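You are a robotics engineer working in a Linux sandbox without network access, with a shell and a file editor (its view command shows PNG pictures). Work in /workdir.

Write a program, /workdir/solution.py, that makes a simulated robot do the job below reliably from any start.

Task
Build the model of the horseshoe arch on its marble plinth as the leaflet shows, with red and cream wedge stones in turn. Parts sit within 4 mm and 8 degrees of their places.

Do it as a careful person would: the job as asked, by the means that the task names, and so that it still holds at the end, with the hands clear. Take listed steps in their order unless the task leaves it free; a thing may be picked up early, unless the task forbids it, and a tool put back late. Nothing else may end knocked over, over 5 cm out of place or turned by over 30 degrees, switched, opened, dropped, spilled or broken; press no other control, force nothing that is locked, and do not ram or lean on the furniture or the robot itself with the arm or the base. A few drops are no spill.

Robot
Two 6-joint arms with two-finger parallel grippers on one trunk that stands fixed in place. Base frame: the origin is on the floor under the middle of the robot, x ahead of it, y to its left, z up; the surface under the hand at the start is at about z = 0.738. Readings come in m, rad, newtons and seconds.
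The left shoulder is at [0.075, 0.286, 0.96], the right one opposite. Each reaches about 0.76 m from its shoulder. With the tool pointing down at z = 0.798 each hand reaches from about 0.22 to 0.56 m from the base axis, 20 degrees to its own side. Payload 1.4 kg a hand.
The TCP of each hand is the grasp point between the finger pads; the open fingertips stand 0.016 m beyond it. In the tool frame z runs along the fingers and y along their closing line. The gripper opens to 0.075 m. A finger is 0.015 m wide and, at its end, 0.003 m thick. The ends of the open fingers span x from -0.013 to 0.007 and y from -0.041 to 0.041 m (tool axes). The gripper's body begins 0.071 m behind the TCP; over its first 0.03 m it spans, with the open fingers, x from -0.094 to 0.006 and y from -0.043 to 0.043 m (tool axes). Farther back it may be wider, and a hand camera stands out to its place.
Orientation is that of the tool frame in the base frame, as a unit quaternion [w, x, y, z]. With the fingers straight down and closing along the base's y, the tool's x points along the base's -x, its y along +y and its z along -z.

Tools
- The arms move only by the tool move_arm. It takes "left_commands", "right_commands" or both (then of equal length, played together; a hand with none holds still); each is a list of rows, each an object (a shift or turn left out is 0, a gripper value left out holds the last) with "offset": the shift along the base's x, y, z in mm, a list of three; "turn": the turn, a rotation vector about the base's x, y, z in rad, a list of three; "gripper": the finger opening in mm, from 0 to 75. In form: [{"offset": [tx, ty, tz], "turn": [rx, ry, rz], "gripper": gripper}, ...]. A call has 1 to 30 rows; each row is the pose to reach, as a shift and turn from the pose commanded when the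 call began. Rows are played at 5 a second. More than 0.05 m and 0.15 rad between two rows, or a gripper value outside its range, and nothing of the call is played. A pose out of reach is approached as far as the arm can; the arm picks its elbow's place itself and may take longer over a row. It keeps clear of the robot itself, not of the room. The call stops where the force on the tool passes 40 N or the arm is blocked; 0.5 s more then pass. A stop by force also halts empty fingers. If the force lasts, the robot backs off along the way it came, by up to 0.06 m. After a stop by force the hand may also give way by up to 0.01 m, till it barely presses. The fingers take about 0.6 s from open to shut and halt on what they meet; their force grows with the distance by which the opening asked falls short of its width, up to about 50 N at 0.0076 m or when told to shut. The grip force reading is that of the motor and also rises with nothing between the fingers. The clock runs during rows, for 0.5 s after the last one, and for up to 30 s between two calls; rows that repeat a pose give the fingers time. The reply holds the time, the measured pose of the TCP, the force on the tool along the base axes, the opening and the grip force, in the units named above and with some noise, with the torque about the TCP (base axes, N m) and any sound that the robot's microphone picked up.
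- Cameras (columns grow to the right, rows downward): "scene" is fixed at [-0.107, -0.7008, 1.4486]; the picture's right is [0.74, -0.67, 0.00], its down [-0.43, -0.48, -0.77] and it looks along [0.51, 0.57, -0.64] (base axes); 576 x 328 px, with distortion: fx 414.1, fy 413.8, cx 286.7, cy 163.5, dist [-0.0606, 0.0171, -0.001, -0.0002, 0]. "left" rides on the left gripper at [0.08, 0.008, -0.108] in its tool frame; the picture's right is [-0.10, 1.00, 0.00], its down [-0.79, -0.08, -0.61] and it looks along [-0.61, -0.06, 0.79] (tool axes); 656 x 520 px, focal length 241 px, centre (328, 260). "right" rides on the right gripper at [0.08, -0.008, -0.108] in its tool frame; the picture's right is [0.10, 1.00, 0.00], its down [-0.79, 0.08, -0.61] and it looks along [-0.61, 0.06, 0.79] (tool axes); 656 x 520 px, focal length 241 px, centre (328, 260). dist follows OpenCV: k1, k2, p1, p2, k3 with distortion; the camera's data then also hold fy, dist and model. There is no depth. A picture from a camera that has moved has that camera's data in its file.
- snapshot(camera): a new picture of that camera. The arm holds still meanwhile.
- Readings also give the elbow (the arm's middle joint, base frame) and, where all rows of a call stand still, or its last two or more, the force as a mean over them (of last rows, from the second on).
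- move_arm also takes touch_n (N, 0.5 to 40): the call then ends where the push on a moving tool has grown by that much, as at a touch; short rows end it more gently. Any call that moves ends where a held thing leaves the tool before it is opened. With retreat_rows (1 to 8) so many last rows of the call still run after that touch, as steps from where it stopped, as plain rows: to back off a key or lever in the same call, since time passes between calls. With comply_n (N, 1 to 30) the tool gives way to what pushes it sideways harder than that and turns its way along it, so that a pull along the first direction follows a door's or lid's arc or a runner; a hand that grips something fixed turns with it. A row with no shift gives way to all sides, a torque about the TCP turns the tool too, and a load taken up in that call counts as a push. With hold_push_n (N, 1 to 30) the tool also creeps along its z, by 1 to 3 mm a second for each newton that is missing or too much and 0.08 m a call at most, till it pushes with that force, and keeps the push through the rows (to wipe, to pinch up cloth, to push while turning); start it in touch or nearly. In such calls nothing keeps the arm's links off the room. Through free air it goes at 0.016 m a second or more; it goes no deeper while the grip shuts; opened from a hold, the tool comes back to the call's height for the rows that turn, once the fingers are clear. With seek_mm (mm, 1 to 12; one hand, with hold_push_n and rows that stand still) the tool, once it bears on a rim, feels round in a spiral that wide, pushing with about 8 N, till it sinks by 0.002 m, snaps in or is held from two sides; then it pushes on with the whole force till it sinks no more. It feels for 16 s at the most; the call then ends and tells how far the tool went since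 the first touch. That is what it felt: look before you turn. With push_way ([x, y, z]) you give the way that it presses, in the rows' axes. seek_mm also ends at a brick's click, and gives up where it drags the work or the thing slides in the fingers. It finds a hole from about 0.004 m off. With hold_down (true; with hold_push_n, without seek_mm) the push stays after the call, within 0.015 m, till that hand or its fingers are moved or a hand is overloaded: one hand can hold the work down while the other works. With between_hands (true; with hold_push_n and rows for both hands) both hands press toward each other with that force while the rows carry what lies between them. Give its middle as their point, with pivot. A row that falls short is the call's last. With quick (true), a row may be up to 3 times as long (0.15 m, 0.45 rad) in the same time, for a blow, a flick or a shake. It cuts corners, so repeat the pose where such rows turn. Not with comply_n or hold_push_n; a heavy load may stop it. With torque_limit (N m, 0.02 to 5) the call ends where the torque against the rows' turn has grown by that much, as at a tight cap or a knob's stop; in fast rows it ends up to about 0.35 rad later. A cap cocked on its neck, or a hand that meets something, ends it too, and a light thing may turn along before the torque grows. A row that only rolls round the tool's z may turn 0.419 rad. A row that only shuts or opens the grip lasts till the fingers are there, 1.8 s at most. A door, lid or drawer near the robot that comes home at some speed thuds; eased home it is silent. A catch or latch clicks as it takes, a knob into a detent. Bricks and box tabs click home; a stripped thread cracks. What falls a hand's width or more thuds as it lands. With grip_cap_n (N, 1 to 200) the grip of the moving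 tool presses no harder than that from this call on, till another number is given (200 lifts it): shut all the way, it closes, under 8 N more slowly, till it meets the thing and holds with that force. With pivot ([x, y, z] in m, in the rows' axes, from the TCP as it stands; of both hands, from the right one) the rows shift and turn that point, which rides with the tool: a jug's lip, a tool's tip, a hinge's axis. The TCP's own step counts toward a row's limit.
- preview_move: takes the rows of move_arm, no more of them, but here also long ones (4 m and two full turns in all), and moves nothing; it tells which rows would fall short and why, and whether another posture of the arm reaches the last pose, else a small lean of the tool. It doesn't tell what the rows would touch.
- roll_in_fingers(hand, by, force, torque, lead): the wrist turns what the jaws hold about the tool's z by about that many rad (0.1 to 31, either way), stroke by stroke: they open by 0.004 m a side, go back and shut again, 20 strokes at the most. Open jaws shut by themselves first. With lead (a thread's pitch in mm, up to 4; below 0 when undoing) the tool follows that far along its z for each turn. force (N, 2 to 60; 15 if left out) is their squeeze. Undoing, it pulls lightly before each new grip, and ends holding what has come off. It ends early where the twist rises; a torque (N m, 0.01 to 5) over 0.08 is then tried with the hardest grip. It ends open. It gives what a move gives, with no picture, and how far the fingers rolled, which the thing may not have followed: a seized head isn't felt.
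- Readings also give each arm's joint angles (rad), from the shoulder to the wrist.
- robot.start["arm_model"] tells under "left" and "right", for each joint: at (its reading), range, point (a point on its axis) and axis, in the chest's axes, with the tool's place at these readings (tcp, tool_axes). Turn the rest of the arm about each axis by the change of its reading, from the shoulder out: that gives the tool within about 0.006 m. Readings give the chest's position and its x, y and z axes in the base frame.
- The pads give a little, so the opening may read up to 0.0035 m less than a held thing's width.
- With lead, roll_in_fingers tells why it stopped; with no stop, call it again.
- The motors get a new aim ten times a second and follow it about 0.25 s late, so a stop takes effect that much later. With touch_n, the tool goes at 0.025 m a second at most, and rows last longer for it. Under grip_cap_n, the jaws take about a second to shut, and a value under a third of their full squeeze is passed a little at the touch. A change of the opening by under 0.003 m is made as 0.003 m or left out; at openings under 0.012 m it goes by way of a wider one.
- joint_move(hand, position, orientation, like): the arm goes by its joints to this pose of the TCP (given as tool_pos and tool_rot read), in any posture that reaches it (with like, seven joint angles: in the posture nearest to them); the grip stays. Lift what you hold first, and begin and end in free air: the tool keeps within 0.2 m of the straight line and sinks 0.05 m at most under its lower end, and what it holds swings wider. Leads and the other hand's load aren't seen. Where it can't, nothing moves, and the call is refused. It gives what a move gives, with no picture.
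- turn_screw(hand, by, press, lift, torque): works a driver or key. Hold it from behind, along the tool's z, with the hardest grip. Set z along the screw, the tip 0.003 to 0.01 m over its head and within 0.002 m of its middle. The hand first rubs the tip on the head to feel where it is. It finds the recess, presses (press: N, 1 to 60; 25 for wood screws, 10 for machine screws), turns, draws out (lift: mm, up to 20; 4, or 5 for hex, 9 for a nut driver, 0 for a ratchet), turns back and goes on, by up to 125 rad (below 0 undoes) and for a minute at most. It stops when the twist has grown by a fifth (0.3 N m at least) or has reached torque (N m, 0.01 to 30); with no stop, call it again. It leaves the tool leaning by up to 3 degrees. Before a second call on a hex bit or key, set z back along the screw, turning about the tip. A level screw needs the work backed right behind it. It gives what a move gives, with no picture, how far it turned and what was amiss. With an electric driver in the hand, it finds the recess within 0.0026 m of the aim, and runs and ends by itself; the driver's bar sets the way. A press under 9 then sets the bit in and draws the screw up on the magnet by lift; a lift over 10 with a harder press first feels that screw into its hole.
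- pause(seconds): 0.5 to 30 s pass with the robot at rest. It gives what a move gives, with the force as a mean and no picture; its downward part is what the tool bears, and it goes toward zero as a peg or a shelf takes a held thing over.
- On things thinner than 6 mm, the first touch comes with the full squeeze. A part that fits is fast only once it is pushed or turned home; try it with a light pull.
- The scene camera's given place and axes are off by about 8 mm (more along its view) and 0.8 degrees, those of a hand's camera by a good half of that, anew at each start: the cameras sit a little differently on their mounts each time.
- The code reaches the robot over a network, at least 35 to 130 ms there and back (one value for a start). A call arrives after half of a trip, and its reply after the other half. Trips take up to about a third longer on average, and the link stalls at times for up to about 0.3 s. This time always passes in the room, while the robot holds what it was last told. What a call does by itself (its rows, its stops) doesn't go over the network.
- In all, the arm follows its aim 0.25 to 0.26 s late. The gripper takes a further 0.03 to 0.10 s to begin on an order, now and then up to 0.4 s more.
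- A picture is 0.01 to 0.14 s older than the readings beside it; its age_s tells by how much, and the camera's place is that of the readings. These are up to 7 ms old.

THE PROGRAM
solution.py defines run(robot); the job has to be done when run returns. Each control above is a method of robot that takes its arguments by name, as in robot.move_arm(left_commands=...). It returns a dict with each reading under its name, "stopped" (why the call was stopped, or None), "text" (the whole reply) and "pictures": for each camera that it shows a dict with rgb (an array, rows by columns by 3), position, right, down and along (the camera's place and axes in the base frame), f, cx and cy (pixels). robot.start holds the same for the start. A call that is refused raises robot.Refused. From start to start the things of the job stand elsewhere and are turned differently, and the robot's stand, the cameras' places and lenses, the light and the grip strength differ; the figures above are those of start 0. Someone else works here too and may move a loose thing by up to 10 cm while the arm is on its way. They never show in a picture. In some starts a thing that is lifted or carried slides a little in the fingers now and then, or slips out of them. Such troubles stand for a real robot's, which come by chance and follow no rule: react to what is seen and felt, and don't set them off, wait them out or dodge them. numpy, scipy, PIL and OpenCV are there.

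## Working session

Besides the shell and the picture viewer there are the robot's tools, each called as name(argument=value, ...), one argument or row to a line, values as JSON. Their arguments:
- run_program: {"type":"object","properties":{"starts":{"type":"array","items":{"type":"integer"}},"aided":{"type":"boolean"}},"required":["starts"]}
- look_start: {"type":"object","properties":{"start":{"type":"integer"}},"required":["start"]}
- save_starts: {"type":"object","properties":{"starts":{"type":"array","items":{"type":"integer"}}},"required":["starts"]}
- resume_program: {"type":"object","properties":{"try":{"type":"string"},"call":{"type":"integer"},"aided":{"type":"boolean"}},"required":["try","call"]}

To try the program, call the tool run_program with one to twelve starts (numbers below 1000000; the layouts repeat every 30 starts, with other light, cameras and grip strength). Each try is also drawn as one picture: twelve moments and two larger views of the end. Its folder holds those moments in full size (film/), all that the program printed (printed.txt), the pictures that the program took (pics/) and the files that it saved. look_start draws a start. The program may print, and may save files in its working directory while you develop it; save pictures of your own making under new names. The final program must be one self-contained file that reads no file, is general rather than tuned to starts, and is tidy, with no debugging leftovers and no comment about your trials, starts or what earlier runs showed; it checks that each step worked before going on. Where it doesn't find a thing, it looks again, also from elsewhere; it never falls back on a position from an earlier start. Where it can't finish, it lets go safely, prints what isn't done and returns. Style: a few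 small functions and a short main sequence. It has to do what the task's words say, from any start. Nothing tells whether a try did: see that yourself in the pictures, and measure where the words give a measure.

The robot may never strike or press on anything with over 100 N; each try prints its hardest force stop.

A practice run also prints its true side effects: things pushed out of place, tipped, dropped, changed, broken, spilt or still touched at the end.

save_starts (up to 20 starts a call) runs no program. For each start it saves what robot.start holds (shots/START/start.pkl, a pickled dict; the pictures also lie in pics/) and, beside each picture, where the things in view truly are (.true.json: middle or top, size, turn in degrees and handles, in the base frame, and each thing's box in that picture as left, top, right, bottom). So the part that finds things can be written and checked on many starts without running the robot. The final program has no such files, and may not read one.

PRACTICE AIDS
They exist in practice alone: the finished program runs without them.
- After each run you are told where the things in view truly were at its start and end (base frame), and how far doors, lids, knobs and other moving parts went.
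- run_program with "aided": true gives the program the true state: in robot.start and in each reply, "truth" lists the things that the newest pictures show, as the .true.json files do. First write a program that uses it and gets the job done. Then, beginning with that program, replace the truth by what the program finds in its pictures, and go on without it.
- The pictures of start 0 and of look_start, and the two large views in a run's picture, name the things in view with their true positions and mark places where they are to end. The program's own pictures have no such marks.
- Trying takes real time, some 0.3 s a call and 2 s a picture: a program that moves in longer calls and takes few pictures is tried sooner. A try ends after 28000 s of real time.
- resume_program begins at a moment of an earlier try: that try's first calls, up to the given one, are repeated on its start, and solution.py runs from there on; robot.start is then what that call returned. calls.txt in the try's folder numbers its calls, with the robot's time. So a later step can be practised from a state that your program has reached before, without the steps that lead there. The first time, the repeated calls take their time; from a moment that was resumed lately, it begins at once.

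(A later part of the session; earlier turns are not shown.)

```bash
cd /workdir; cat dev/src/40_finding.py
```

```text
# ---------------------------------------------------------------- finding things

GOOD_MATCH, FAIR_MATCH = 0.57, 0.42
FACES = {PLINTH: (PLINTH_TOP * MM * Z / 2, 0 * Y), LEAFLET: ((-0.0217, 0, 0.1353), -np.pi / 3 * Y)}
ON_TABLE, ANY_WAY = np.array([(1, 1, 0, 0, 0, 20), (1, 1, 1, 20, 20, 20)])  # doubts, in mm and mrad


def rim(kind, T, gap):
    """Points just inside and just outside the large face of the plinth or the leaflet."""
    plane = pose(*FACES[kind])
    a = np.arange(28) * 2 * np.pi / 28
    square = np.c_[np.cos(a), np.sin(a), 0 * a]
    square /= np.abs(square).max(1, keepdims=True)
    half = np.abs(apply(inv(plane), kind.shape.points)).max(0)
    return [apply(T @ plane, square * (half + step)) for step in (-gap, gap)]


class Finder:
    """Looks in one picture for things that stand on the table and are not known yet."""

    def __init__(self, view, known):
        self.view, self.blinds, self.redness = view, [], view.redness.copy()
        sizes = np.array([norm(view.slopes[0] * c + view.slopes[1] * s, axis=2)
                          for c, s in np.float32(spins(Z, 8, np.pi)[:, :2, 0])])
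        sizes = (sizes - np.roll(sizes, 4, 0)).clip(min=0) ** 2
        self.edges = np.array([[cv2.dilate(size / (size + 25), np.ones((width, width))) for size in sizes]
                               for width in (3, 7)])  # for small and for large outlines
        for shape, T in view.arm.blinds() + [(thing.kind.shape, thing.pose()) for thing in known]:
            self.cover(shape, T)

    def cover(self, shape, T):
        """Takes what a known shape hides out of the search."""
        self.blinds.append((shape, inv(T)))
        covered = np.zeros(self.redness.shape, np.uint8)
        for piece in shape.pieces:
            corners = np.int32(self.view.project(apply(T, piece)).clip(-9999, 9999))
            cv2.fillConvexPoly(covered, cv2.convexHull(corners), 1)
        covered = cv2.dilate(covered, np.ones((5, 5))) > 0
        self.redness[covered], self.edges[..., covered] = np.nan, 0.3

    def redness_at(self, points):
        return sample(self.redness, self.view.project(points), outside=np.nan)

    def refine(self, kind, T, sigma, stages):
        """Fits a pose to the edges; gives the match, the pose and the share that is in sight."""
        middle = apply(T, kind.shape.middle)
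        blinds = [(shape, back) for shape, back in self.blinds if shape.hides(
            apply(back, self.view.eye), apply(back, middle[None]), kind.shape.radius)[0]]
        twists = np.eye(6)
        twists[:3, 3:] = np.cross(middle, np.eye(3)).T
        for reaches in stages:
            pixels, normals, flow, share = self.view.outline(kind.shape, T, blinds, 140)
            if len(pixels) < 20:
                return 0, T, 0
            z, _, support = self.view.fit(pixels, normals, flow @ twists * sigma * 1e-3, 0.3, np.zeros(6), reaches)
            shift, turn = (z * sigma * 1e-3).reshape(2, 3)
            T = pose(middle + shift, turn) @ pose(-middle) @ T
        return match(normals, support) / kind.clearness, T, share

    def large_thing(self, kind, poses, shifts, sigma):
        """The best fit of the plinth or the leaflet among the shifted poses, or None."""
        guesses = []
        for T in poses:
            inner, outer = (self.redness_at(p + shifts[:, None]) for p in rim(kind, T, 16 * MM))
            contrast = np.tanh((outer - inner).clip(min=0) / 0.2) * np.clip((0.45 - inner) / 0.15, 0, 1)
            scores = np.nan_to_num(contrast, nan=0.3).mean(1)
            guesses += [(scores[i], moved(T, shifts[i])) for i in np.argsort(-scores)[:2]]
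        guesses.sort(key=lambda guess: -guess[0])
        fits = [self.refine(kind, T, sigma, [(8, 6, 4), (4, 3, 2), (2, 1, 1)]) for _, T in guesses[:10]]
        fits = [fit for fit in fits if fit[0] > GOOD_MATCH and fit[2] > (0.6 if kind is PLINTH else 0.4)]
        return max(fits, key=lambda fit: fit[0])[1] if fits else None

    def blobs(self, cells):
        """Colours and places of the spots that differ from the table; cells is a 2-D grid."""
        redness = np.where(self.view.within_range(cells), self.redness_at(cells), np.float32("nan"))
        disc = cv2.getStructuringElement(cv2.MORPH_ELLIPSE, (19, 19))
        table = cv2.morphologyEx(np.nan_to_num(redness), cv2.MORPH_CLOSE, disc)
        table = cv2.morphologyEx(table, cv2.MORPH_OPEN, disc)
        spots = {"teal": redness < -0.17,
                 "pale": (redness < table - 0.07) & (redness < 0.36) & (table > 0.15),
                 "red": (redness > table + 0.06) & (redness > 0.48)}
        for colour, spot in spots.items():
            depth = cv2.GaussianBlur(cv2.distanceTransform(np.uint8(spot), cv2.DIST_L2, 5), (0, 0), 1)
            peaks = (depth > 1.2) & (depth == cv2.dilate(depth, np.ones((7, 7))))
            for i in np.argsort(-depth[peaks])[:20]:
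                yield colour, cells[peaks][i]

    def slide(self, kind, T, edges):
        """Slides a pose over the table to where most edges agree with it."""
        pixels, normals, flow, _ = self.view.outline(kind.shape, T, [], 60)
        if len(pixels) < 20:
            return 0, T
        reach = max(0.03, kind.shape.radius * 0.9)
        shifts = grid(span(reach, reach / 10), span(reach, reach / 10), [0])
        u, v = np.rint(pixels[..., None] + flow[..., :3] @ shifts.T).astype(int).transpose(1, 0, 2)
        way = np.rint(np.arctan2(normals[:, 1], normals[:, 0]) * 8 / np.pi).astype(int)[:, None] % 8
        scores = edges.take(np.ravel_multi_index((way, v, u), edges.shape, "clip")).mean(0)
        return scores.max(), moved(T, shifts[scores.argmax()])

    def looks_like(self, kind, T):
        """Whether the colour fits, and whether a cream stone's top is bright and has no bore."""
        inside = apply(T, 0.6 * kind.shape.skin[::4] + 0.4 * kind.shape.middle)
        redness = self.redness_at(inside[None])
        agrees = redness > 0.46 if kind.colour == "red" else redness < 0.38
        if kind is CREAM:
            top = grid(span(7 * MM, MM), span(7 * MM, MM), [T[2, 3] - TABLE]) + T[:3, 3]
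            light = sample(self.view.light, self.view.project(top[None]))
            if light.min() < 0.6 * max(np.median(light), 1):
                return False
        return agrees.sum() > 0.4 * np.isfinite(redness).sum()

    def fits(self, kind, rest, place):
        """Fits of a part that lies in this way near the place, as (match, kind, pose, share in sight)."""
        ray = place - self.view.eye
        middle = place + ray * (apply(rest, kind.shape.middle)[2] - place[2]) / ray[2]
        large = int(kind.shape.radius * self.view.f / norm(ray) > 30)
        headings = spins(Z, 1 if kind.round and abs(rest[2, 2]) > 0.9 else 24)
        guesses = [self.slide(kind, T, self.edges[large]) for T in pose(middle * (1, 1, 0)) @ headings @ rest]
        for score, T in sorted(guesses, key=lambda guess: -guess[0])[:8]:
            if score > 0.36:
                score, T, share = self.refine(kind, T, 8 * ON_TABLE, [(8, 6, 4)] * large + [(3, 2, 2), (1.5, 1, 1)])
                if self.looks_like(kind, T):
                    yield score * share ** 0.3 * (1 if rest is kind.rests[0] else 0.92), kind, T, share

    def part(self, colour, place, any_rest):
        """The fit that explains a blob best; a fair fit gives the place for a second round."""
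        best = (0, None, None, 0)
        for _ in range(2):
            fits = [fit for kind in STOCK if kind.colour == colour
                    for rest in (kind.rests if any_rest else kind.rests[:1]) for fit in self.fits(kind, rest, place)]
            best = max([best, *fits], key=lambda fit: fit[0])
            if best[0] < FAIR_MATCH:
                break
            place = apply(best[2], best[1].shape.middle)
        return best


class World:
    """The things on the table, kept up to date by every picture."""

    def __init__(self):
        self.belief = Belief()
        self.plinth = self.leaflet = self.cells = None
        self.parts, self.expected = [], dict(STOCK)
        self.ground, self.reserved = [], []  # where the table is known to be, and is to be kept free
        self.lost_at = []
        self.upset = False  # whether parts may lie otherwise than they were laid out

    def things(self):
        return [thing for thing in (self.plinth, self.leaflet) if thing] + self.parts

    def standing(self):
        return [thing for thing in self.things() if thing.parent in (None, self.plinth)]

    def loose(self, kind=None):
        return [part for part in self.parts if not part.parent and kind in (None, part.kind)]

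    def missing(self):
        return [kind for kind, count in self.expected.items()
                if sum(part.kind is kind and part.confirmed() for part in self.parts) < count]

    def forget(self, part):
        if part.confirmed():
            self.lost_at.append(part.middle())
        self.parts.remove(part)
        self.belief.release(part.slot)

    def hidden(self, point, eye):
        return any(thing.kind.shape.hides(apply(back, eye), apply(back, [point]), 0)[0]
                   for thing in self.standing() if norm(thing.middle() - point) > 0.07
                   for back in [inv(thing.pose())])

    def outlines(self, view, things, root):
        """For each thing in sight: pixels, normals, flow for the whitened errors, and weights."""
        view.refresh()
        shapes = [(thing, thing.kind.shape, inv(thing.pose())) for thing in self.things()]
        hand = [(shape, inv(T)) for shape, T in view.arm.blinds()]
        camera, outlines = view.arm.camera.motion(), {}
        for thing in things:
            blinds = hand + [(shape, back) for other, shape, back in shapes if other is not thing]
            large = thing.kind.shape.radius > 0.06
            pixels, normals, flow, thing.share = view.outline(
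                thing.kind.shape, thing.pose(), [] if thing.kind is OPEN_HAND else blinds, 220 if large else 90)
            if len(pixels) >= 15:
                weights = np.full(len(pixels), 0.08 if thing.kind is LEAFLET else 0.25)
                outlines[thing] = pixels, normals, flow @ ((thing.motion() - camera) @ root), weights
        return outlines

    def align(self, view, things):
        """Fits the things to the picture together, and learns from those that match."""
        before, root = self.belief.mean.copy(), self.belief.root()
        z = information = None
        for thing in things:
            thing.match = None
        for reaches in ((3, 2, 1.5, 1), (1, 1)):
            outlines = self.outlines(view, things, root)
            if outlines and z is None:
                z = view.search(*map(np.concatenate, zip(*outlines.values())))
                self.belief.mean = before + root @ z
                outlines = self.outlines(view, things, root) if z.any() else outlines
            if not outlines:
                self.belief.mean = before
                return view.refresh()
            pixels, normals, flow, weights = map(np.concatenate, zip(*outlines.values()))
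            z, information, support = view.fit(pixels - flow @ z, normals, flow, weights, z, reaches)
            self.belief.mean = before + root @ z
            for thing, (_, normals, _, _) in outlines.items():
                thing.match = match(normals, support[:len(normals)]) / thing.kind.clearness
                support = support[len(normals):]
            things = [thing for thing in outlines if thing.match > FAIR_MATCH]
            if view.arm.rough() and np.average([thing.match for thing in outlines],
                                               weights=[len(o[0]) for o in outlines.values()]) < 0.52:
                things = []
        self.belief.cov = root @ np.linalg.solve(information, root.T)
        view.refresh()
        for thing in things:
            if thing.match > GOOD_MATCH and thing.share > 0.5:
                thing.seen_from.append(view.eye)

    def realign(self, view, thing, sigma):
        """Fits a thing where it is believed to be or, if that is clearly better, shifted by some sigma."""
        before, fits = (self.belief.mean, self.belief.cov), []
        for share, handicap in ((0, 0), (0.3, 0.05), (1, 0.08)):
            self.belief.mean, self.belief.cov = (array.copy() for array in before)
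            self.belief.loosen(thing.slot, share * np.array(sigma))
            self.align(view, [thing])
            fits.append((max(thing.match or 0, FAIR_MATCH) - handicap, thing.match, self.belief.mean, self.belief.cov))
            if fits[-1][0] > 0.8 or thing.share < 0.3:
                break
        _, thing.match, self.belief.mean, self.belief.cov = max(fits, key=lambda fit: fit[0])
        view.refresh()

    def find_plinth(self, view):
        """Finds the plinth at first, or again after it was moved; its x points to the robot's right."""
        centre, reach = (self.plinth.middle(), (0.13, 0.13)) if self.plinth else ((0.52, 0), (0.22, 0.62))
        poses = pose((*centre[:2], TABLE), -np.pi * Z) @ spins(Z, 30, np.pi)
        shifts = grid(span(reach[0], 0.012), span(reach[1], 0.012), [0])
        rough = view.arm.rough()
        sigma = 20 * ON_TABLE + rough * np.array([0, 0, 15, 50, 50, 0])
        others = [thing for thing in self.things() if self.plinth not in (thing, thing.parent)]
        T = Finder(view, [] if rough else others).large_thing(PLINTH, poses, shifts, sigma)
        if T is None or self.plinth and rough:
            return
        if self.plinth and T[:3, 0] @ self.plinth.pose()[:3, 0] < 0:
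            T = T @ PLINTH.likes[1]
        ray = T[:3, 3] - view.eye
        level = pose(view.eye + ray * (TABLE - view.eye[2]) / ray[2], np.arctan2(T[1, 0], T[0, 0]) * Z)
        if self.plinth:
            self.plinth.attach(None, level, 3 * ON_TABLE)
        else:
            self.plinth = Thing(self.belief, PLINTH, level, (40, 40, 0, 0, 0, 100))
            across, along = span(0.72, 0.004), span(0.38, 0.004)
            self.cells = apply(level, grid(across, along, [0.014])).reshape(len(across), -1, 3)
        self.align(view, [self.plinth])

    def find_leaflet(self, view):
        behind = self.plinth.pose() @ pose(0.3 * Y, np.pi / 2 * Z)
        shifts = grid(span(0.16, 0.012), span(0.36, 0.012), [0]) @ behind[:3, :3].T
        poses = behind @ pose(turn=np.outer(span(0.36, 0.06), Z))
        T = Finder(view, self.things()).large_thing(
            LEAFLET, poses, shifts, np.array([20, 20, 1, 4, 4, 100]))
        if T is not None:
            level = pose((*T[:2, 3], TABLE), np.arctan2(T[1, 0], T[0, 0]) * Z)
            self.leaflet = self.leaflet or Thing(self.belief, LEAFLET, level, 0)
            self.leaflet.attach(None, level, (5, 5, 0.5, 2, 2, 20))
            self.align(view, [self.leaflet])

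    def find_parts(self, view, doubted):
        """Tells anew what the doubted parts are, and adds the parts that were not known."""
        finder = Finder(view, [thing for thing in self.things() if thing not in doubted])
        blobs = list(finder.blobs(self.cells))
        for part in doubted:
            if all(norm((place - part.middle())[:2]) > part.kind.shape.radius for _, place in blobs) \
                    or not part.confirmed():
                if part.match < FAIR_MATCH:
                    self.forget(part)
        for colour, place in blobs:
            if np.isnan(finder.redness_at(place[None, None])) or not self.belief.free:
                continue
            score, kind, T, share = finder.part(colour, place, self.upset)
            if score > GOOD_MATCH and share > 0.7:
                part = self.enter(kind, T, score)
                part.judged_from = norm(place - view.eye)
                self.align(view, [part])
                finder.cover(part.kind.shape, part.pose())

    def enter(self, kind, T, score):
        """Notes a part that was found, unless what was thought to be there fits as well."""
        there = [old for old in self.loose() if norm((old.middle() - apply(T, kind.shape.middle))[:2]) < 0.022]
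        for old in there:
            if (old.match or 0) > score - 0.03:
                return old
            if old.kind is kind and kind.offset(old.pose(), T)[1] < 0.15:
                old.attach(None, moved(old.pose(), (T - old.pose())[:3, 3]), 3 * ON_TABLE)
                return old
        part = Thing(self.belief, kind, T, 6 * ON_TABLE)
        for old in there:
            part.seen_from += old.seen_from
            self.forget(old)
        self.parts.append(part)
        return part

    def observe(self, arm, picture):
        """Brings everything that stands on the table up to date with a new picture."""
        arm.note_picture(picture)
        view = View(picture, arm)
        if arm.width > OPEN - 0.5 * MM and len(arm.outline.seen_from) < 6:
            self.align(view, [arm.outline])
        for thing in self.standing():
            self.belief.loosen(thing.slot, 0.06 * thing.seat.doubt if thing.seat else (0.05, 0.05, 0, 0, 0, 0.4))
        self.align(view, self.standing())
        if not self.plinth or self.plinth.share > 0.25 and (self.plinth.match or 0) < 0.5:
            self.find_plinth(view)
        if not self.plinth or arm.rough():
            return view
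        if not self.leaflet or self.leaflet.share > 0.5 and (self.leaflet.match or 0) < FAIR_MATCH:
            self.find_leaflet(view)
        doubted = [part for part in self.loose()
                   if part.match is not None and part.share > 0.8 and view.within_range(part.middle(), 0.85)
                   and (part.match < FAIR_MATCH or norm(part.middle() - view.eye) < 0.65 * part.judged_from)]
        if doubted or self.missing():
            self.find_parts(view, doubted)
        return view
```

```bash
cd /workdir; cat dev/src/50_planning.py; cat dev/hooks.py
```

```text
# ---------------------------------------------------------------- planning

GAPE = 14 * MM  # how much wider than a part the fingers open
HOVER = 0.04
TRANSFER_COST = 3
PLATFORM = skin(box((-100, 145), (-430, 430), (790, 870)).reshape(-1, 3), 0.02)
HAND_BALLS = np.array([(x, y, -83, 12) for x in (-83, -64, -44, -24, -5) for y in (-40, -20, 0, 20, 40)]
                      + [(x, 0, -73, 3) for x in range(-92, 5, 5)]
                      + [(-44, 0, z, 34) for z in (-115, -145, -175)]
                      + [(x, 0, -124, 12) for x in (0, 20, 40, 60)]
                      + [(86, y, -117, 19) for y in (-20, 0, 20)]) * MM


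def finger_balls(width, opening):
    """Points (x, y, z, radius) on the fingers in all places from one opening to the other."""
    corners = np.roll(FINGER_SIDE, 1, 0)[:7] * MM
    line = np.concatenate([np.linspace(a, b, int(norm(b - a) / (4 * MM)) + 1, endpoint=False)
                           for a, b in zip(corners, corners[1:])])
    x, z, thick = line[(line[:, 1] > -0.016) | (np.arange(len(line)) % 2 == 0)].T
    layers = np.linspace(width / 2 + 0 * thick, opening / 2 + thick, 3)
    return np.concatenate([np.c_[x, s * y, z, 2 * MM * (z < -0.016)] for y in layers for s in (1, -1)])


def arm_balls(links):
    """Centres and radii of balls round the forearm and the wrist."""
    places = {2: [(-0.03, 0, 0), (-0.06, 0, 0.06), (-0.06, 0, 0.11), (-0.06, 0, 0.16), (-0.06, 0, 0.2)],
              3: [(0, 0, 0), (-0.04, 0, 0.035), (-0.062, 0, WRIST)]}
    centres = np.concatenate([apply(links[:, i], points) for i, points in places.items()], 1)
    return centres, np.full(centres.shape[1], 0.044)


def leeway(q):
    return np.minimum(q - LOWEST, HIGHEST - q).min(-1)


def surface(things):
    return np.concatenate([PLATFORM] + [apply(thing.pose(), thing.kind.shape.skin) for thing in things])


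def arm_surface(arm):
    links = arm.links_now()
    centres = np.r_[arm_balls(links[None])[0][0], apply(links[-1], HAND_BALLS[:, :3]), links[:, :3, 3]]
    return (centres[:, None] + 0.05 * unit(RANDOM.normal(size=(60, 3)))).reshape(-1, 3)


class Room:
    """What an arm must not touch: the table, and surfaces given as points."""

    def __init__(self, *surfaces):
        self.tree = cKDTree(np.concatenate(surfaces), leafsize=32)

    def clearance(self, links, balls, enough):
        """For each posture, the gap between the room and the arm with these balls on its tool.

        Where the tool is the only link given, only the hand is checked.
        """
        gap = np.full(len(links), float(enough))
        hand = [HAND_BALLS[-10:], HAND_BALLS[25:-10], HAND_BALLS[:25], balls[::5], balls]
        for group in [None] * (links.shape[1] > 1) + hand:
            for some in np.array_split(np.flatnonzero(gap > 0), len(gap) // 500 + 1):
                centres, radii = arm_balls(links[some]) if group is None else (
                    apply(links[some, -1], group[:, :3]), group[:, 3])
                distance = self.tree.query(centres, eps=0.03, distance_upper_bound=enough + radii.max())[0]
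                height = (centres[..., 2] - TABLE) * np.where(radii > 0, 1, 2.2)  # fingertips may go lower
                gap[some] = np.minimum(gap[some], (np.minimum(distance, height) - radii).min(1))
        return gap.clip(min=0)


def route(arm, room, start, goal, balls):
    """Joint postures from start to goal, by way of a raised posture near each, or None."""
    def raised(q):
        T = arm.links(q)[-1]
        inward = unit((arm.socket - T)[:3, 3] * (1, 1, 0))
        shifts = grid([0.03, 0.07, 0.12, 0.18, 0.25, 0.32], [0, 0.12]) @ [Z, inward]
        return [q, *arm.joints_for(moved(T, shifts)).clip(LOWEST + 0.08, HIGHEST - 0.08)]

    def leg(a, b):
        ends = link_poses(arm.side, np.array([a, b]))
        length = norm(ends[0, -1, :3, 3] - ends[1, -1, :3, 3]) + 0.1 * norm(b - a)
        gap = room.clearance(arm.links(np.linspace(a, b, int(length / 0.012) + 2)), balls, 0.035)
        floor = np.clip(min(gap[0] if a is start else 1, gap[-1] if b is goal else 1) - 1.5 * MM, None, 8 * MM)
        return length * (1 + 25 * np.mean((1 - gap / 0.035) ** 2)) if gap.min() > floor else np.inf

    best = (np.inf, None)
    firsts, lasts = [(leg(start, a), a) for a in raised(start)], [(leg(b, goal), b) for b in raised(goal)]
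    for (up, a), (down, b) in sorted(product(firsts, lasts), key=lambda pair: pair[0][0] + pair[1][0]):
        if up + down + 0.2 * norm(b - a) < best[0]:
            best = min(best, (up + leg(a, b) + down, [start, a, b, goal]), key=lambda way: way[0])
    return best[1]


class Station:
    """A pose at which a part is taken or left, with the cost of each arm and grasp there.

    The shifts lead in from free air.  The owner is the part that is taken, or the seat.  A wide
    station is turned against its part, which the fingers turn square as they shut from wide open.
    """

    def __init__(self, kind, T, arms, room, shifts=(HOVER * Z, 0 * Z), cost=0, owner=None, wide=False):
        self.kind, self.pose, self.arms, self.room = kind, T, arms, room
        self.shifts, self.owner, self.wide, self.checked = np.array(shifts), owner, wide, False
        tools = T @ kind.likes @ kind.grasps[:, None]
        usable = tools[..., 2, 2] < -0.2
        if isinstance(owner, Seat):
            usable = (tools[..., 2, 2] < 0.3) & (kind.costs[:, None] < 2)
        self.costs = np.full((len(arms), *usable.shape), np.inf, np.float32)
        for costs, arm in zip(self.costs, arms):
            q = arm.joints_for(self.path(tools[usable]))
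            free = leeway(q).min(0)
            costs[usable] = np.where(free > 0.04, 2 * np.exp(-free.clip(0) / 0.1), np.inf)
            costs[usable] += (0.6 / q[-1, :, 2]) ** 4  # a stretched arm is unsteady
            for failed in arm.failures:
                costs += 2 * np.exp(-(((tools - failed) * (3, 3, 3, 30)) ** 2).sum((2, 3)))
        tilt = np.arccos(-tools[..., 2, 2].clip(-1, 1))
        self.costs += cost + TRANSFER_COST / 2 + kind.costs[:, None] + 0.4 * tilt ** 2

    def path(self, tools):
        return tools + (pose(self.shifts) - np.eye(4))[:, None]

    def check(self):
        """Adds what it costs to come near other things."""
        for (costs, arm), width in product(zip(self.costs, self.arms), set(self.kind.widths)):
            grasp, like = np.nonzero(np.isfinite(costs) & (self.kind.widths == width)[:, None])
            if len(grasp) and not self.checked:
                q = arm.joints_for(self.path(self.pose @ self.kind.likes[like] @ self.kind.grasps[grasp]))
                links = arm.base.pose() @ link_poses(arm.side, q.reshape(-1, 6))
                balls = finger_balls(OPEN, OPEN) if self.wide else finger_balls(width, width + GAPE)
                gap = self.room.clearance(links, balls, 12 * MM).reshape(q.shape[:2]).min(0)
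                costs[grasp, like] += np.where(gap > 2.5 * MM, 2.5 * (1 - gap / (12 * MM)) ** 3, np.inf)
        self.checked = True
        return self

    def hold(self, choice):
        """The arm, the tool's pose in the part's frame, and the width, for a choice of grasp."""
        arm, grasp = np.unravel_index(choice, self.costs.shape[:2])
        like = self.kind.likes[self.costs[arm, grasp].argmin()]
        return self.arms[arm], like @ self.kind.grasps[grasp], self.kind.widths[grasp]


def cheapest_chain(layers):
    """The cheapest way through one station of each layer, as cost, stations and grasps."""
    if not all(layers):
        return np.inf, [], []
    tables = {id(layer): np.array([station.costs.min(2).ravel() for station in layer]) for layer in layers}
    while True:
        total, trail = np.zeros(len(layers[0])), []
        for before, after in zip(layers, layers[1:]):
            taken = total[:, None] + tables[id(before)]
            left = taken.min(0) + tables[id(after)]
            total = left.min(1)
            trail.append((taken.argmin(0), left.argmin(1)))
        if np.isinf(total.min()):
            return np.inf, [], []
        picks, choices = [total.argmin()], []
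        for origin, choice in reversed(trail):
            choices.insert(0, choice[picks[0]])
            picks.insert(0, origin[choices[0]])
        if all(layer[i].checked for layer, i in zip(layers, picks)):
            return total.min(), [layer[i] for layer, i in zip(layers, picks)], choices
        for layer, i in zip(layers, picks):
            if not layer[i].checked:
                layer[i].check()
                tables[id(layer)][i] = layer[i].costs.min(2).ravel()


def free_spots(world, kind, points):
    """Roomy places on the table, among those over which the things were laid out."""
    cells = world.cells[::3, ::3].reshape(-1, 3)
    x, y, _ = apply(inv(world.plinth.pose()), cells).T
    cells = cells[y < np.abs(x) - 0.2, :2]
    sides = ConvexHull(world.ground).equations
    inside = -(cells @ sides[:, :2].T + sides[:, 2]).max(1)
    taken = np.concatenate([points, *world.reserved])[::3, :2]
    room = np.minimum(cKDTree(taken).query(cells)[0], np.where(inside > 0, inside + 0.05, 0))
    spots = []
    while len(spots) < 20 and room.max() > np.abs(kind.shape.corners[:, :2]).max() + 0.016:
        spots.append(np.r_[cells[room.argmax()], 0])
        room[norm(cells - spots[-1][:2], axis=1) < 0.06] = 0
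    return spots


def stops_for(world, arms, kind):
    """Stations at which a part can be set down on the table; wedges also on their thin end."""
    points = surface(world.standing())
    room = Room(points)
    return [Station(kind, pose(spot) @ heading @ rest, arms, room, (HOVER * Z, 0.5 * MM * Z), i)
            for spot in free_spots(world, kind, points)
            for i, rest in enumerate(kind.rests[:2 if kind in STONES else 1])
            for heading in spins(Z, 1 if kind.round else 12)]


def sources_for(arms, part, others):
    """Stations at which a part can be taken from the table among these surfaces."""
    T, middle = part.pose(), part.middle()
    stations = [Station(part.kind, T, arms, Room(others), owner=part)]
    if not part.kind.round and stations[0].check().costs.min() > 4.5:
        room = Room(others, surface([part]))
        stations += [Station(part.kind, pose(middle, turn * Z) @ pose(-middle) @ T, arms, room,
                             cost=1 + 6 * abs(turn), owner=part, wide=True) for turn in span(0.6, 0.15) if turn]
    return stations


def source_in_hand(arms, part):
    """The station of a part that a hand holds already."""
    kind = part.kind.held_by(inv(part.relative()), part.parent.width)
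    station = Station(kind, part.pose(), arms, None, owner=part)
    station.costs[:], station.checked = np.inf, True
    station.costs[arms.index(part.parent), -1] = 0
    return station


def plan_transfer(world, arms, parts, seats):
    """The stations and grasps by which one of the parts gets to a seat, or with no seats aside."""
    sources, axes = [], world.plinth.pose()[:3, :3].T
    for part in parts:
        others = surface(thing for thing in world.standing() if thing is not part)
        if part.parent in arms:
            sources.append(source_in_hand(arms, part))
        elif part.parent:
            sources += [Station(part.kind, part.pose(), arms, Room(others), (shifts - shifts[-1]) @ axes, owner=part)
                        for shifts, _ in part.seat.ways[:1]]
        else:
            sources += sources_for(arms, part, others)
    kind, room = sources[0].kind, Room(surface(t for t in world.standing() if not t.parent or t not in parts))
    goals = [Station(kind, world.plinth.pose() @ seat.local, arms, room, shifts @ axes, cost, seat)
             for seat in seats for shifts, cost in seat.ways]
    best, stops = cheapest_chain([sources, goals]), []
    for count in (1, 2, 3):
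        if best[0] > (count + 1.5) * TRANSFER_COST:
            stops = stops or stops_for(world, arms, kind)
            layers = [sources] + [stops] * count + [goals] * bool(seats)
            best = min(best, cheapest_chain(layers), key=lambda plan: plan[0])
    return best[1:]


def cost_to_take(arms, part, others):
    return min(station.check().costs.min() for station in sources_for(arms, part, others))


def blockers(world, arms, part):
    """Loose parts that have to go before this one can be taken."""
    staying = [thing for thing in world.standing() if thing not in world.loose()]
    going = []
    if np.isfinite(cost_to_take(arms, part, surface(staying))):
        for other in sorted(world.loose(), key=lambda other: -norm(other.middle() - part.middle()))[:-1]:
            far = norm(other.middle() - part.middle()) > 0.3
            free = far or np.isfinite(cost_to_take(arms, part, surface(staying + [other])))
            (staying if free else going).append(other)
    return going


def free_grasps(steps):
    """For each seat from the springers on, the tool poses that the model itself leaves free."""
    ground = pose((1, 0, TABLE))
    built, result = [apply(ground, PLINTH.shape.skin)], []
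    for step in steps:
        room = Room(*built)
        for seat in step:
            kind = seat.kind
            built.append(apply(ground @ seat.local, kind.shape.skin))
            if not kind.round:
                tools = (seat.local @ kind.likes @ kind.grasps[kind.costs < 1.2, None]).reshape(-1, 4, 4)
                tools = tools + (pose(seat.ways[-1][0]) - np.eye(4))[:, None]
                balls = finger_balls(kind.widths[0], kind.widths[0] + GAPE)
                gap = room.clearance(ground @ tools[-1, :, None], balls, 4 * MM)
                result.append(tools[0, (gap > 3 * MM) & (tools[0, :, 2, 2] < 0.3)])
    return result


def sweep(start, goal):
    """Points of the table that the plinth passes over between two poses."""
    slab = PLINTH.shape.skin[PLINTH.shape.skin[:, 2] < 2 * MM][::3]
    return np.linspace(apply(start, slab), apply(goal, slab), 5)[1:].reshape(-1, 3)


def plan_stand(world, arms, grasps):
    """A nearby pose in which the arms reach all seats of the plinth, or None if it may stay."""
    def awkwardness(T):
        return sum(8 / (0.1 + sum((leeway(arm.joints_for(T @ tools)) > 0.07).sum() for arm in arms)) ** 1.5
                   for tools in grasps)

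    now = world.plinth.pose()
    best = (awkwardness(now) - 1.5, None)
    if best[0] > 0:
        leaflet = cKDTree(surface([world.leaflet])[:, :2])
        for x, y, turn in grid(span(0.044, 0.011), span(0.044, 0.022), span(0.36, 0.06)):
            T = moved(now, (x, y, 0), turn * Z)
            if x < 0.005 and np.hypot(x, y) < 0.045 and leaflet.query(sweep(now, T)[:, :2])[0].min() > 0.008:
                cost = awkwardness(T) + abs(turn) + 5 * abs(y) + 0.4 * len(in_the_way(world, sweep(now, T)))
                best = min(best, (cost, T), key=lambda stand: stand[0])
    return best[1]


def in_the_way(world, points):
    tree = cKDTree(points[:, :2])
    return [part for part in world.loose()
            if tree.query(apply(part.pose(), part.kind.shape.corners)[:, :2])[0].min() < 0.012]


def viewpoint(world, arms, point, used, ideal=None):
    """An arm and a tool pose that show the point, not from where it was looked at before.

    The camera comes near the ideal place; with none it looks down from a forearm's length.
    """
    room, best = Room(surface(world.standing())), (np.inf, None, None)
    for arm in arms:
        turn, radius, z = grid(span(0.9, 0.15), np.arange(0.14, 0.56, 0.04), (1, 1.05, 1.1, 1.15)).T
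        outward = pose(turn=np.outer(turn, Z))[:, :3, :3] @ unit((point - arm.socket[:3, 3]) * (1, 1, 0))
        eyes = arm.socket[:3, 3] * (1, 1, 0) + outward * radius[:, None] + np.outer(z, Z)
        rays = unit(point - eyes)
        right = unit(np.cross(Z + outward * 0.7, rays))
        cameras = pose(eyes)
        cameras[:, :3, :3] = np.stack([right, np.cross(rays, right), rays], 2)
        tools = cameras @ pose(turn=-0.36 * X) @ inv(arm.mount)
        q = arm.joints_for(tools)
        costs = 0.08 * norm(q - arm.q, axis=1) + (3 * np.abs(norm(point - eyes, axis=1) - 0.36) + rays[:, 2]
                                                  if ideal is None else 6 * norm(eyes - ideal, axis=1))
        for eye in used:
            costs += np.exp(-(norm(eyes - eye, axis=1) / 0.13) ** 2)
        safe = (tools[:, 2, 3] > 0.92) if world.leaflet else (tools[:, 2, 3] > 1.03) & (radius < 0.31)
        costs[~safe | (leeway(q) < 0.1) | (eyes[:, 0] < 0.18)] = np.inf
        for i in np.argsort(costs):
            if costs[i] < best[0] and not world.hidden(point, eyes[i]) and room.clearance(
                    arm.links(q[i])[None], finger_balls(OPEN, OPEN), 0.05) >= 0.05:
                best = (costs[i], arm, tools[i])
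    return best[1:]


"""dev only: logging, overlays, checkpoints"""
import os,time,pickle,traceback,json,io,types,sys
import numpy as np, cv2
from numpy.linalg import norm,inv
np.set_printoptions(precision=1,suppress=True,linewidth=200)

def named(G):
    d={k:v for k,v in G.items() if isinstance(v,type) and v.__module__==G['__name__'] or isinstance(v,(G['Kind'],G['Shape']))}
    for k,v in list(d.items()):
        if isinstance(v,G['Kind']): d[k+'.shape']=v.shape
    return d
def dump(G,obj,path,robot):
    ids={id(v):k for k,v in named(G).items()}; ids[id(robot)]='robot'
    ids.update({id(s):f'seat{i}' for i,s in enumerate(obj.seats)})
    class P(pickle.Pickler):
        def persistent_id(self,o): return ids.get(id(o))
    with open(path,'wb') as f: P(f).dump(obj)
def load(G,path,robot=None):
    d=named(G); d['robot']=robot
    d.update({f'seat{i}':s for i,s in enumerate(s for st in G['building_steps']() for s in st)})
    class U(pickle.Unpickler):
        def persistent_load(self,k): return d[k]
    return U(open(path,'rb')).load()
def short(kind): return kind.name.replace('column ','').split()[0]
def overlay(G,world,view,rgb,scale=2):
    im=cv2.resize(np.ascontiguousarray(rgb[...,::-1]),None,fx=scale,fy=scale,interpolation=cv2.INTER_CUBIC)
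    shapes=[(t,t.kind.shape,inv(t.pose())) for t in world.things()]
    hand=[(s,inv(T)) for s,T in view.arm.blinds()]
    for t in world.things():
        px=view.outline(t.kind.shape,t.pose(),hand+[(s,b) for o,s,b in shapes if o is not t],300)[0]
        c=(0,255,0) if (t.match or 0)>G['GOOD_MATCH'] else (0,255,255) if (t.match or 0)>G['FAIR_MATCH'] else (255,0,255)
        for u,v in (px+.5)*scale-.5: cv2.circle(im,(int(round(u*4)),int(round(v*4))),2,c,-1,cv2.LINE_AA,2)
        if len(px): cv2.putText(im,f"{short(t.kind)[:3]}{int(100*(t.match or 0))}",tuple(int(x) for x in px[px[:,1].argmin()]*scale-(20,6)),0,.4,c)
    return im

class Proxy:
    def __init__(self,robot):
        self.r=robot; self.start=robot.start; self.Refused=robot.Refused; self.n=0; self.pics=0; self.t=robot.start['time']; self.last=None; self.truth={}
        self.rec=open('replies.pkl','wb'); pickle.dump(robot.start,self.rec)
    def __getattr__(self,name):
        def call(**kw):
            self.n+=1
            r=getattr(self.r,name)(**kw); self.last=r; self.t=r.get('time',self.t)
            if r.get('pictures'): self.pics+=1
            if r.get('truth'): self.truth=r['truth']
            pickle.dump((self.n,name,kw,{k:({c:{a:b for a,b in p.items() if a!='rgb'} for c,p in v.items()} if k=='pictures' else v) for k,v in r.items()}),self.rec); self.rec.flush()
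            return r
        return call

def install(G):
    B=G['Builder']; real=G['run']; S=types.SimpleNamespace(robot=None,depth=0,t0=time.time(),b=None)
    cfg=json.load(open('/workdir/dev/cfg.json'))
    def log(*a):
        with open('log.txt','a') as f: print(f"{S.robot.n:4d} {S.robot.t:5.0f} {time.process_time():4.0f} "+' '*S.depth,*a,file=f)
    G['log']=log
    def show(a):
        if isinstance(a,G['Station']): return f"St({short(a.kind)} {(a.pose[:3,3]*1e3).round()}{' wide' if a.wide else ''})"
        if isinstance(a,G['Thing']): return f"{short(a.kind)}{(a.middle()[:2]*1e3).round()}"
        if isinstance(a,G['Seat']): return f"seat{S.b.seats.index(a)}"
        if isinstance(a,G['ArmModel']): return a.hand
        if isinstance(a,np.ndarray) and a.size>16 or isinstance(a,list) and len(a)>6: return '.'
        if isinstance(a,np.ndarray): return str(((a[:3,3] if a.ndim==2 else a)*1e3).round())
        if isinstance(a,(list,tuple)): return '['+' '.join(map(show,a))+']'
        if isinstance(a,(float,np.floating)): return f'{a:.4g}'
        if isinstance(a,(int,str,bool,np.integer,np.bool_,type(None))): return str(a)
        return '.'
    def trace(owner,name,extra=None):
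        f=owner[name] if isinstance(owner,dict) else getattr(owner,name,None)
        if f is None: return
        def g(*a,**k):
            log(name,*[show(x) for x in a if show(x)!='.'],extra(*a) if extra else ''); S.depth+=1
            try:
                r=f(*a,**k)
                if r is not None and show(r)!='.': log('->',show(r))
                return r
            except G['Setback'] as e:
                if not getattr(e,'logged',0): log('!! SETBACK',e); e.logged=1
                raise
            finally: S.depth-=1
        if isinstance(owner,dict): owner[name]=g
        else: setattr(owner,name,g)
    def grasp(b,st,ch,*_):
        arm,g,w=st.hold(ch); T=st.pose@g
        return f"{arm.hand} tilt {np.degrees(np.arccos(-T[2,2])):.0f} grip {G['apply'](g,G['PINCH'])*1e3} w{w*1e3:.0f} cost {st.costs.min(2).ravel()[ch]:.1f} q {np.degrees(arm.joints_for(T)).round()}"
    for n in cfg.get('trace',[]): trace(B,n,grasp if n in('pick','place') else None)
    for n in ('plan_transfer','plan_stand','blockers'): trace(G,n)
    for n in ('forget','find_plinth'): trace(G['World'],n)
    look=B.look
    def look2(self,arm,*a,**k):
        v=look(self,arm,*a,**k); w=self.world; sh,tu=G['step_to'](arm.goal,arm.pose())
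        near=sorted([t for t in w.parts if t.match is not None],key=lambda t:norm(t.middle()-arm.pose()[:3,3]))[:2]
        low=[t for t in w.things() if t.match is not None and t.match<G['FAIR_MATCH'] and t.share>.5]
        f=lambda t:f"{short(t.kind)[:3]} {t.match:.2f}/{t.share:.1f}"
        log(f"pic{S.robot.pics} {arm.hand[0]} off {sh*1e3} {(tu*1e3).round()} w{arm.width*1e3:.1f} n{len(w.parts)}",*[f(t) for t in ([w.plinth] if w.plinth and w.plinth.match else [])+near],'LOW' if low else '',*[show(t) for t in low],
            f"load {w.belief.mean[arm.load.slot]*1e3}" if arm.load else '')
        if cfg.get('overlay',1):
            os.makedirs('ov',exist_ok=True); cv2.imwrite(f'ov/{S.robot.pics:03d}.jpg',overlay(G,w,v,S.robot.last['pictures'][arm.hand]['rgb']),[1,88])
        return v
    B.look=look2
    insp=B.inspect
    def insp2(self,parts,*a):
        insp(self,parts,*a)
        log('  arch',*[f"s{self.seats.index(p.seat)}{((p.relative()-p.seat.local)[:3,3]*1e3)}{np.degrees(p.kind.offset(p.relative(),p.seat.local)[1]):.0f}m{100*(p.match or 0):.0f}".replace(' ',',').replace(',,',',').replace('[,','[') for p in parts])
    B.inspect=insp2
    adv=B.advance
    def adv2(self):
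        S.b=self; os.makedirs('state',exist_ok=True); dump(G,self,f'state/{S.robot.n}.pkl',S.robot); log('== advance')
        done=sum(p.seat is not None for p in self.world.parts)
        if done>=cfg.get('stop_after',99) or os.path.exists('/workdir/STOP') or os.path.exists('STOP') or S.robot.t>cfg.get('max_time',6000): raise KeyboardInterrupt
        return adv(self)
    B.advance=adv2
    init=B.__init__
    def init2(self,robot):
        if cfg.get('state') and robot.start['time']>0:
            self.__dict__.update(load(G,cfg['state'],robot).__dict__); robot.n=int(os.path.basename(cfg['state'])[:-4])
            for a in self.arms: a.__dict__.setdefault('failures',[])
            self.__dict__.setdefault('pushes',0)
            if cfg.get('patch'): exec(cfg['patch'],G,{'self':self})
        else: init(self,robot)
        S.b=self
    B.__init__=init2
    def run(robot):
        S.robot=Proxy(robot); cv2.setNumThreads(1)
        said=[]; G['print']=lambda *a:(said.append(' '.join(map(str,a))),log('PRINT',*a))
        try: real(S.robot)
        except KeyboardInterrupt: said.append('stopped by dev')
        except Exception: log(traceback.format_exc()); said.append(traceback.format_exc()[-500:])
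        for i,s in enumerate(S.b.seats):
            p=S.b.part_in(s)
            if p: log('END seat',i,short(p.kind),(G['apply'](p.relative(),p.kind.shape.middle)-G['apply'](s.local,p.kind.shape.middle))*1e3,np.degrees(p.kind.offset(p.relative(),s.local)[1]).round(1))
        print(f"{len(said)-1} setbacks; calls {S.robot.n} pics {S.robot.pics} cpu {time.process_time():.0f} real {time.time()-S.t0:.0f};",said[-1] if said else '')
    return run
```

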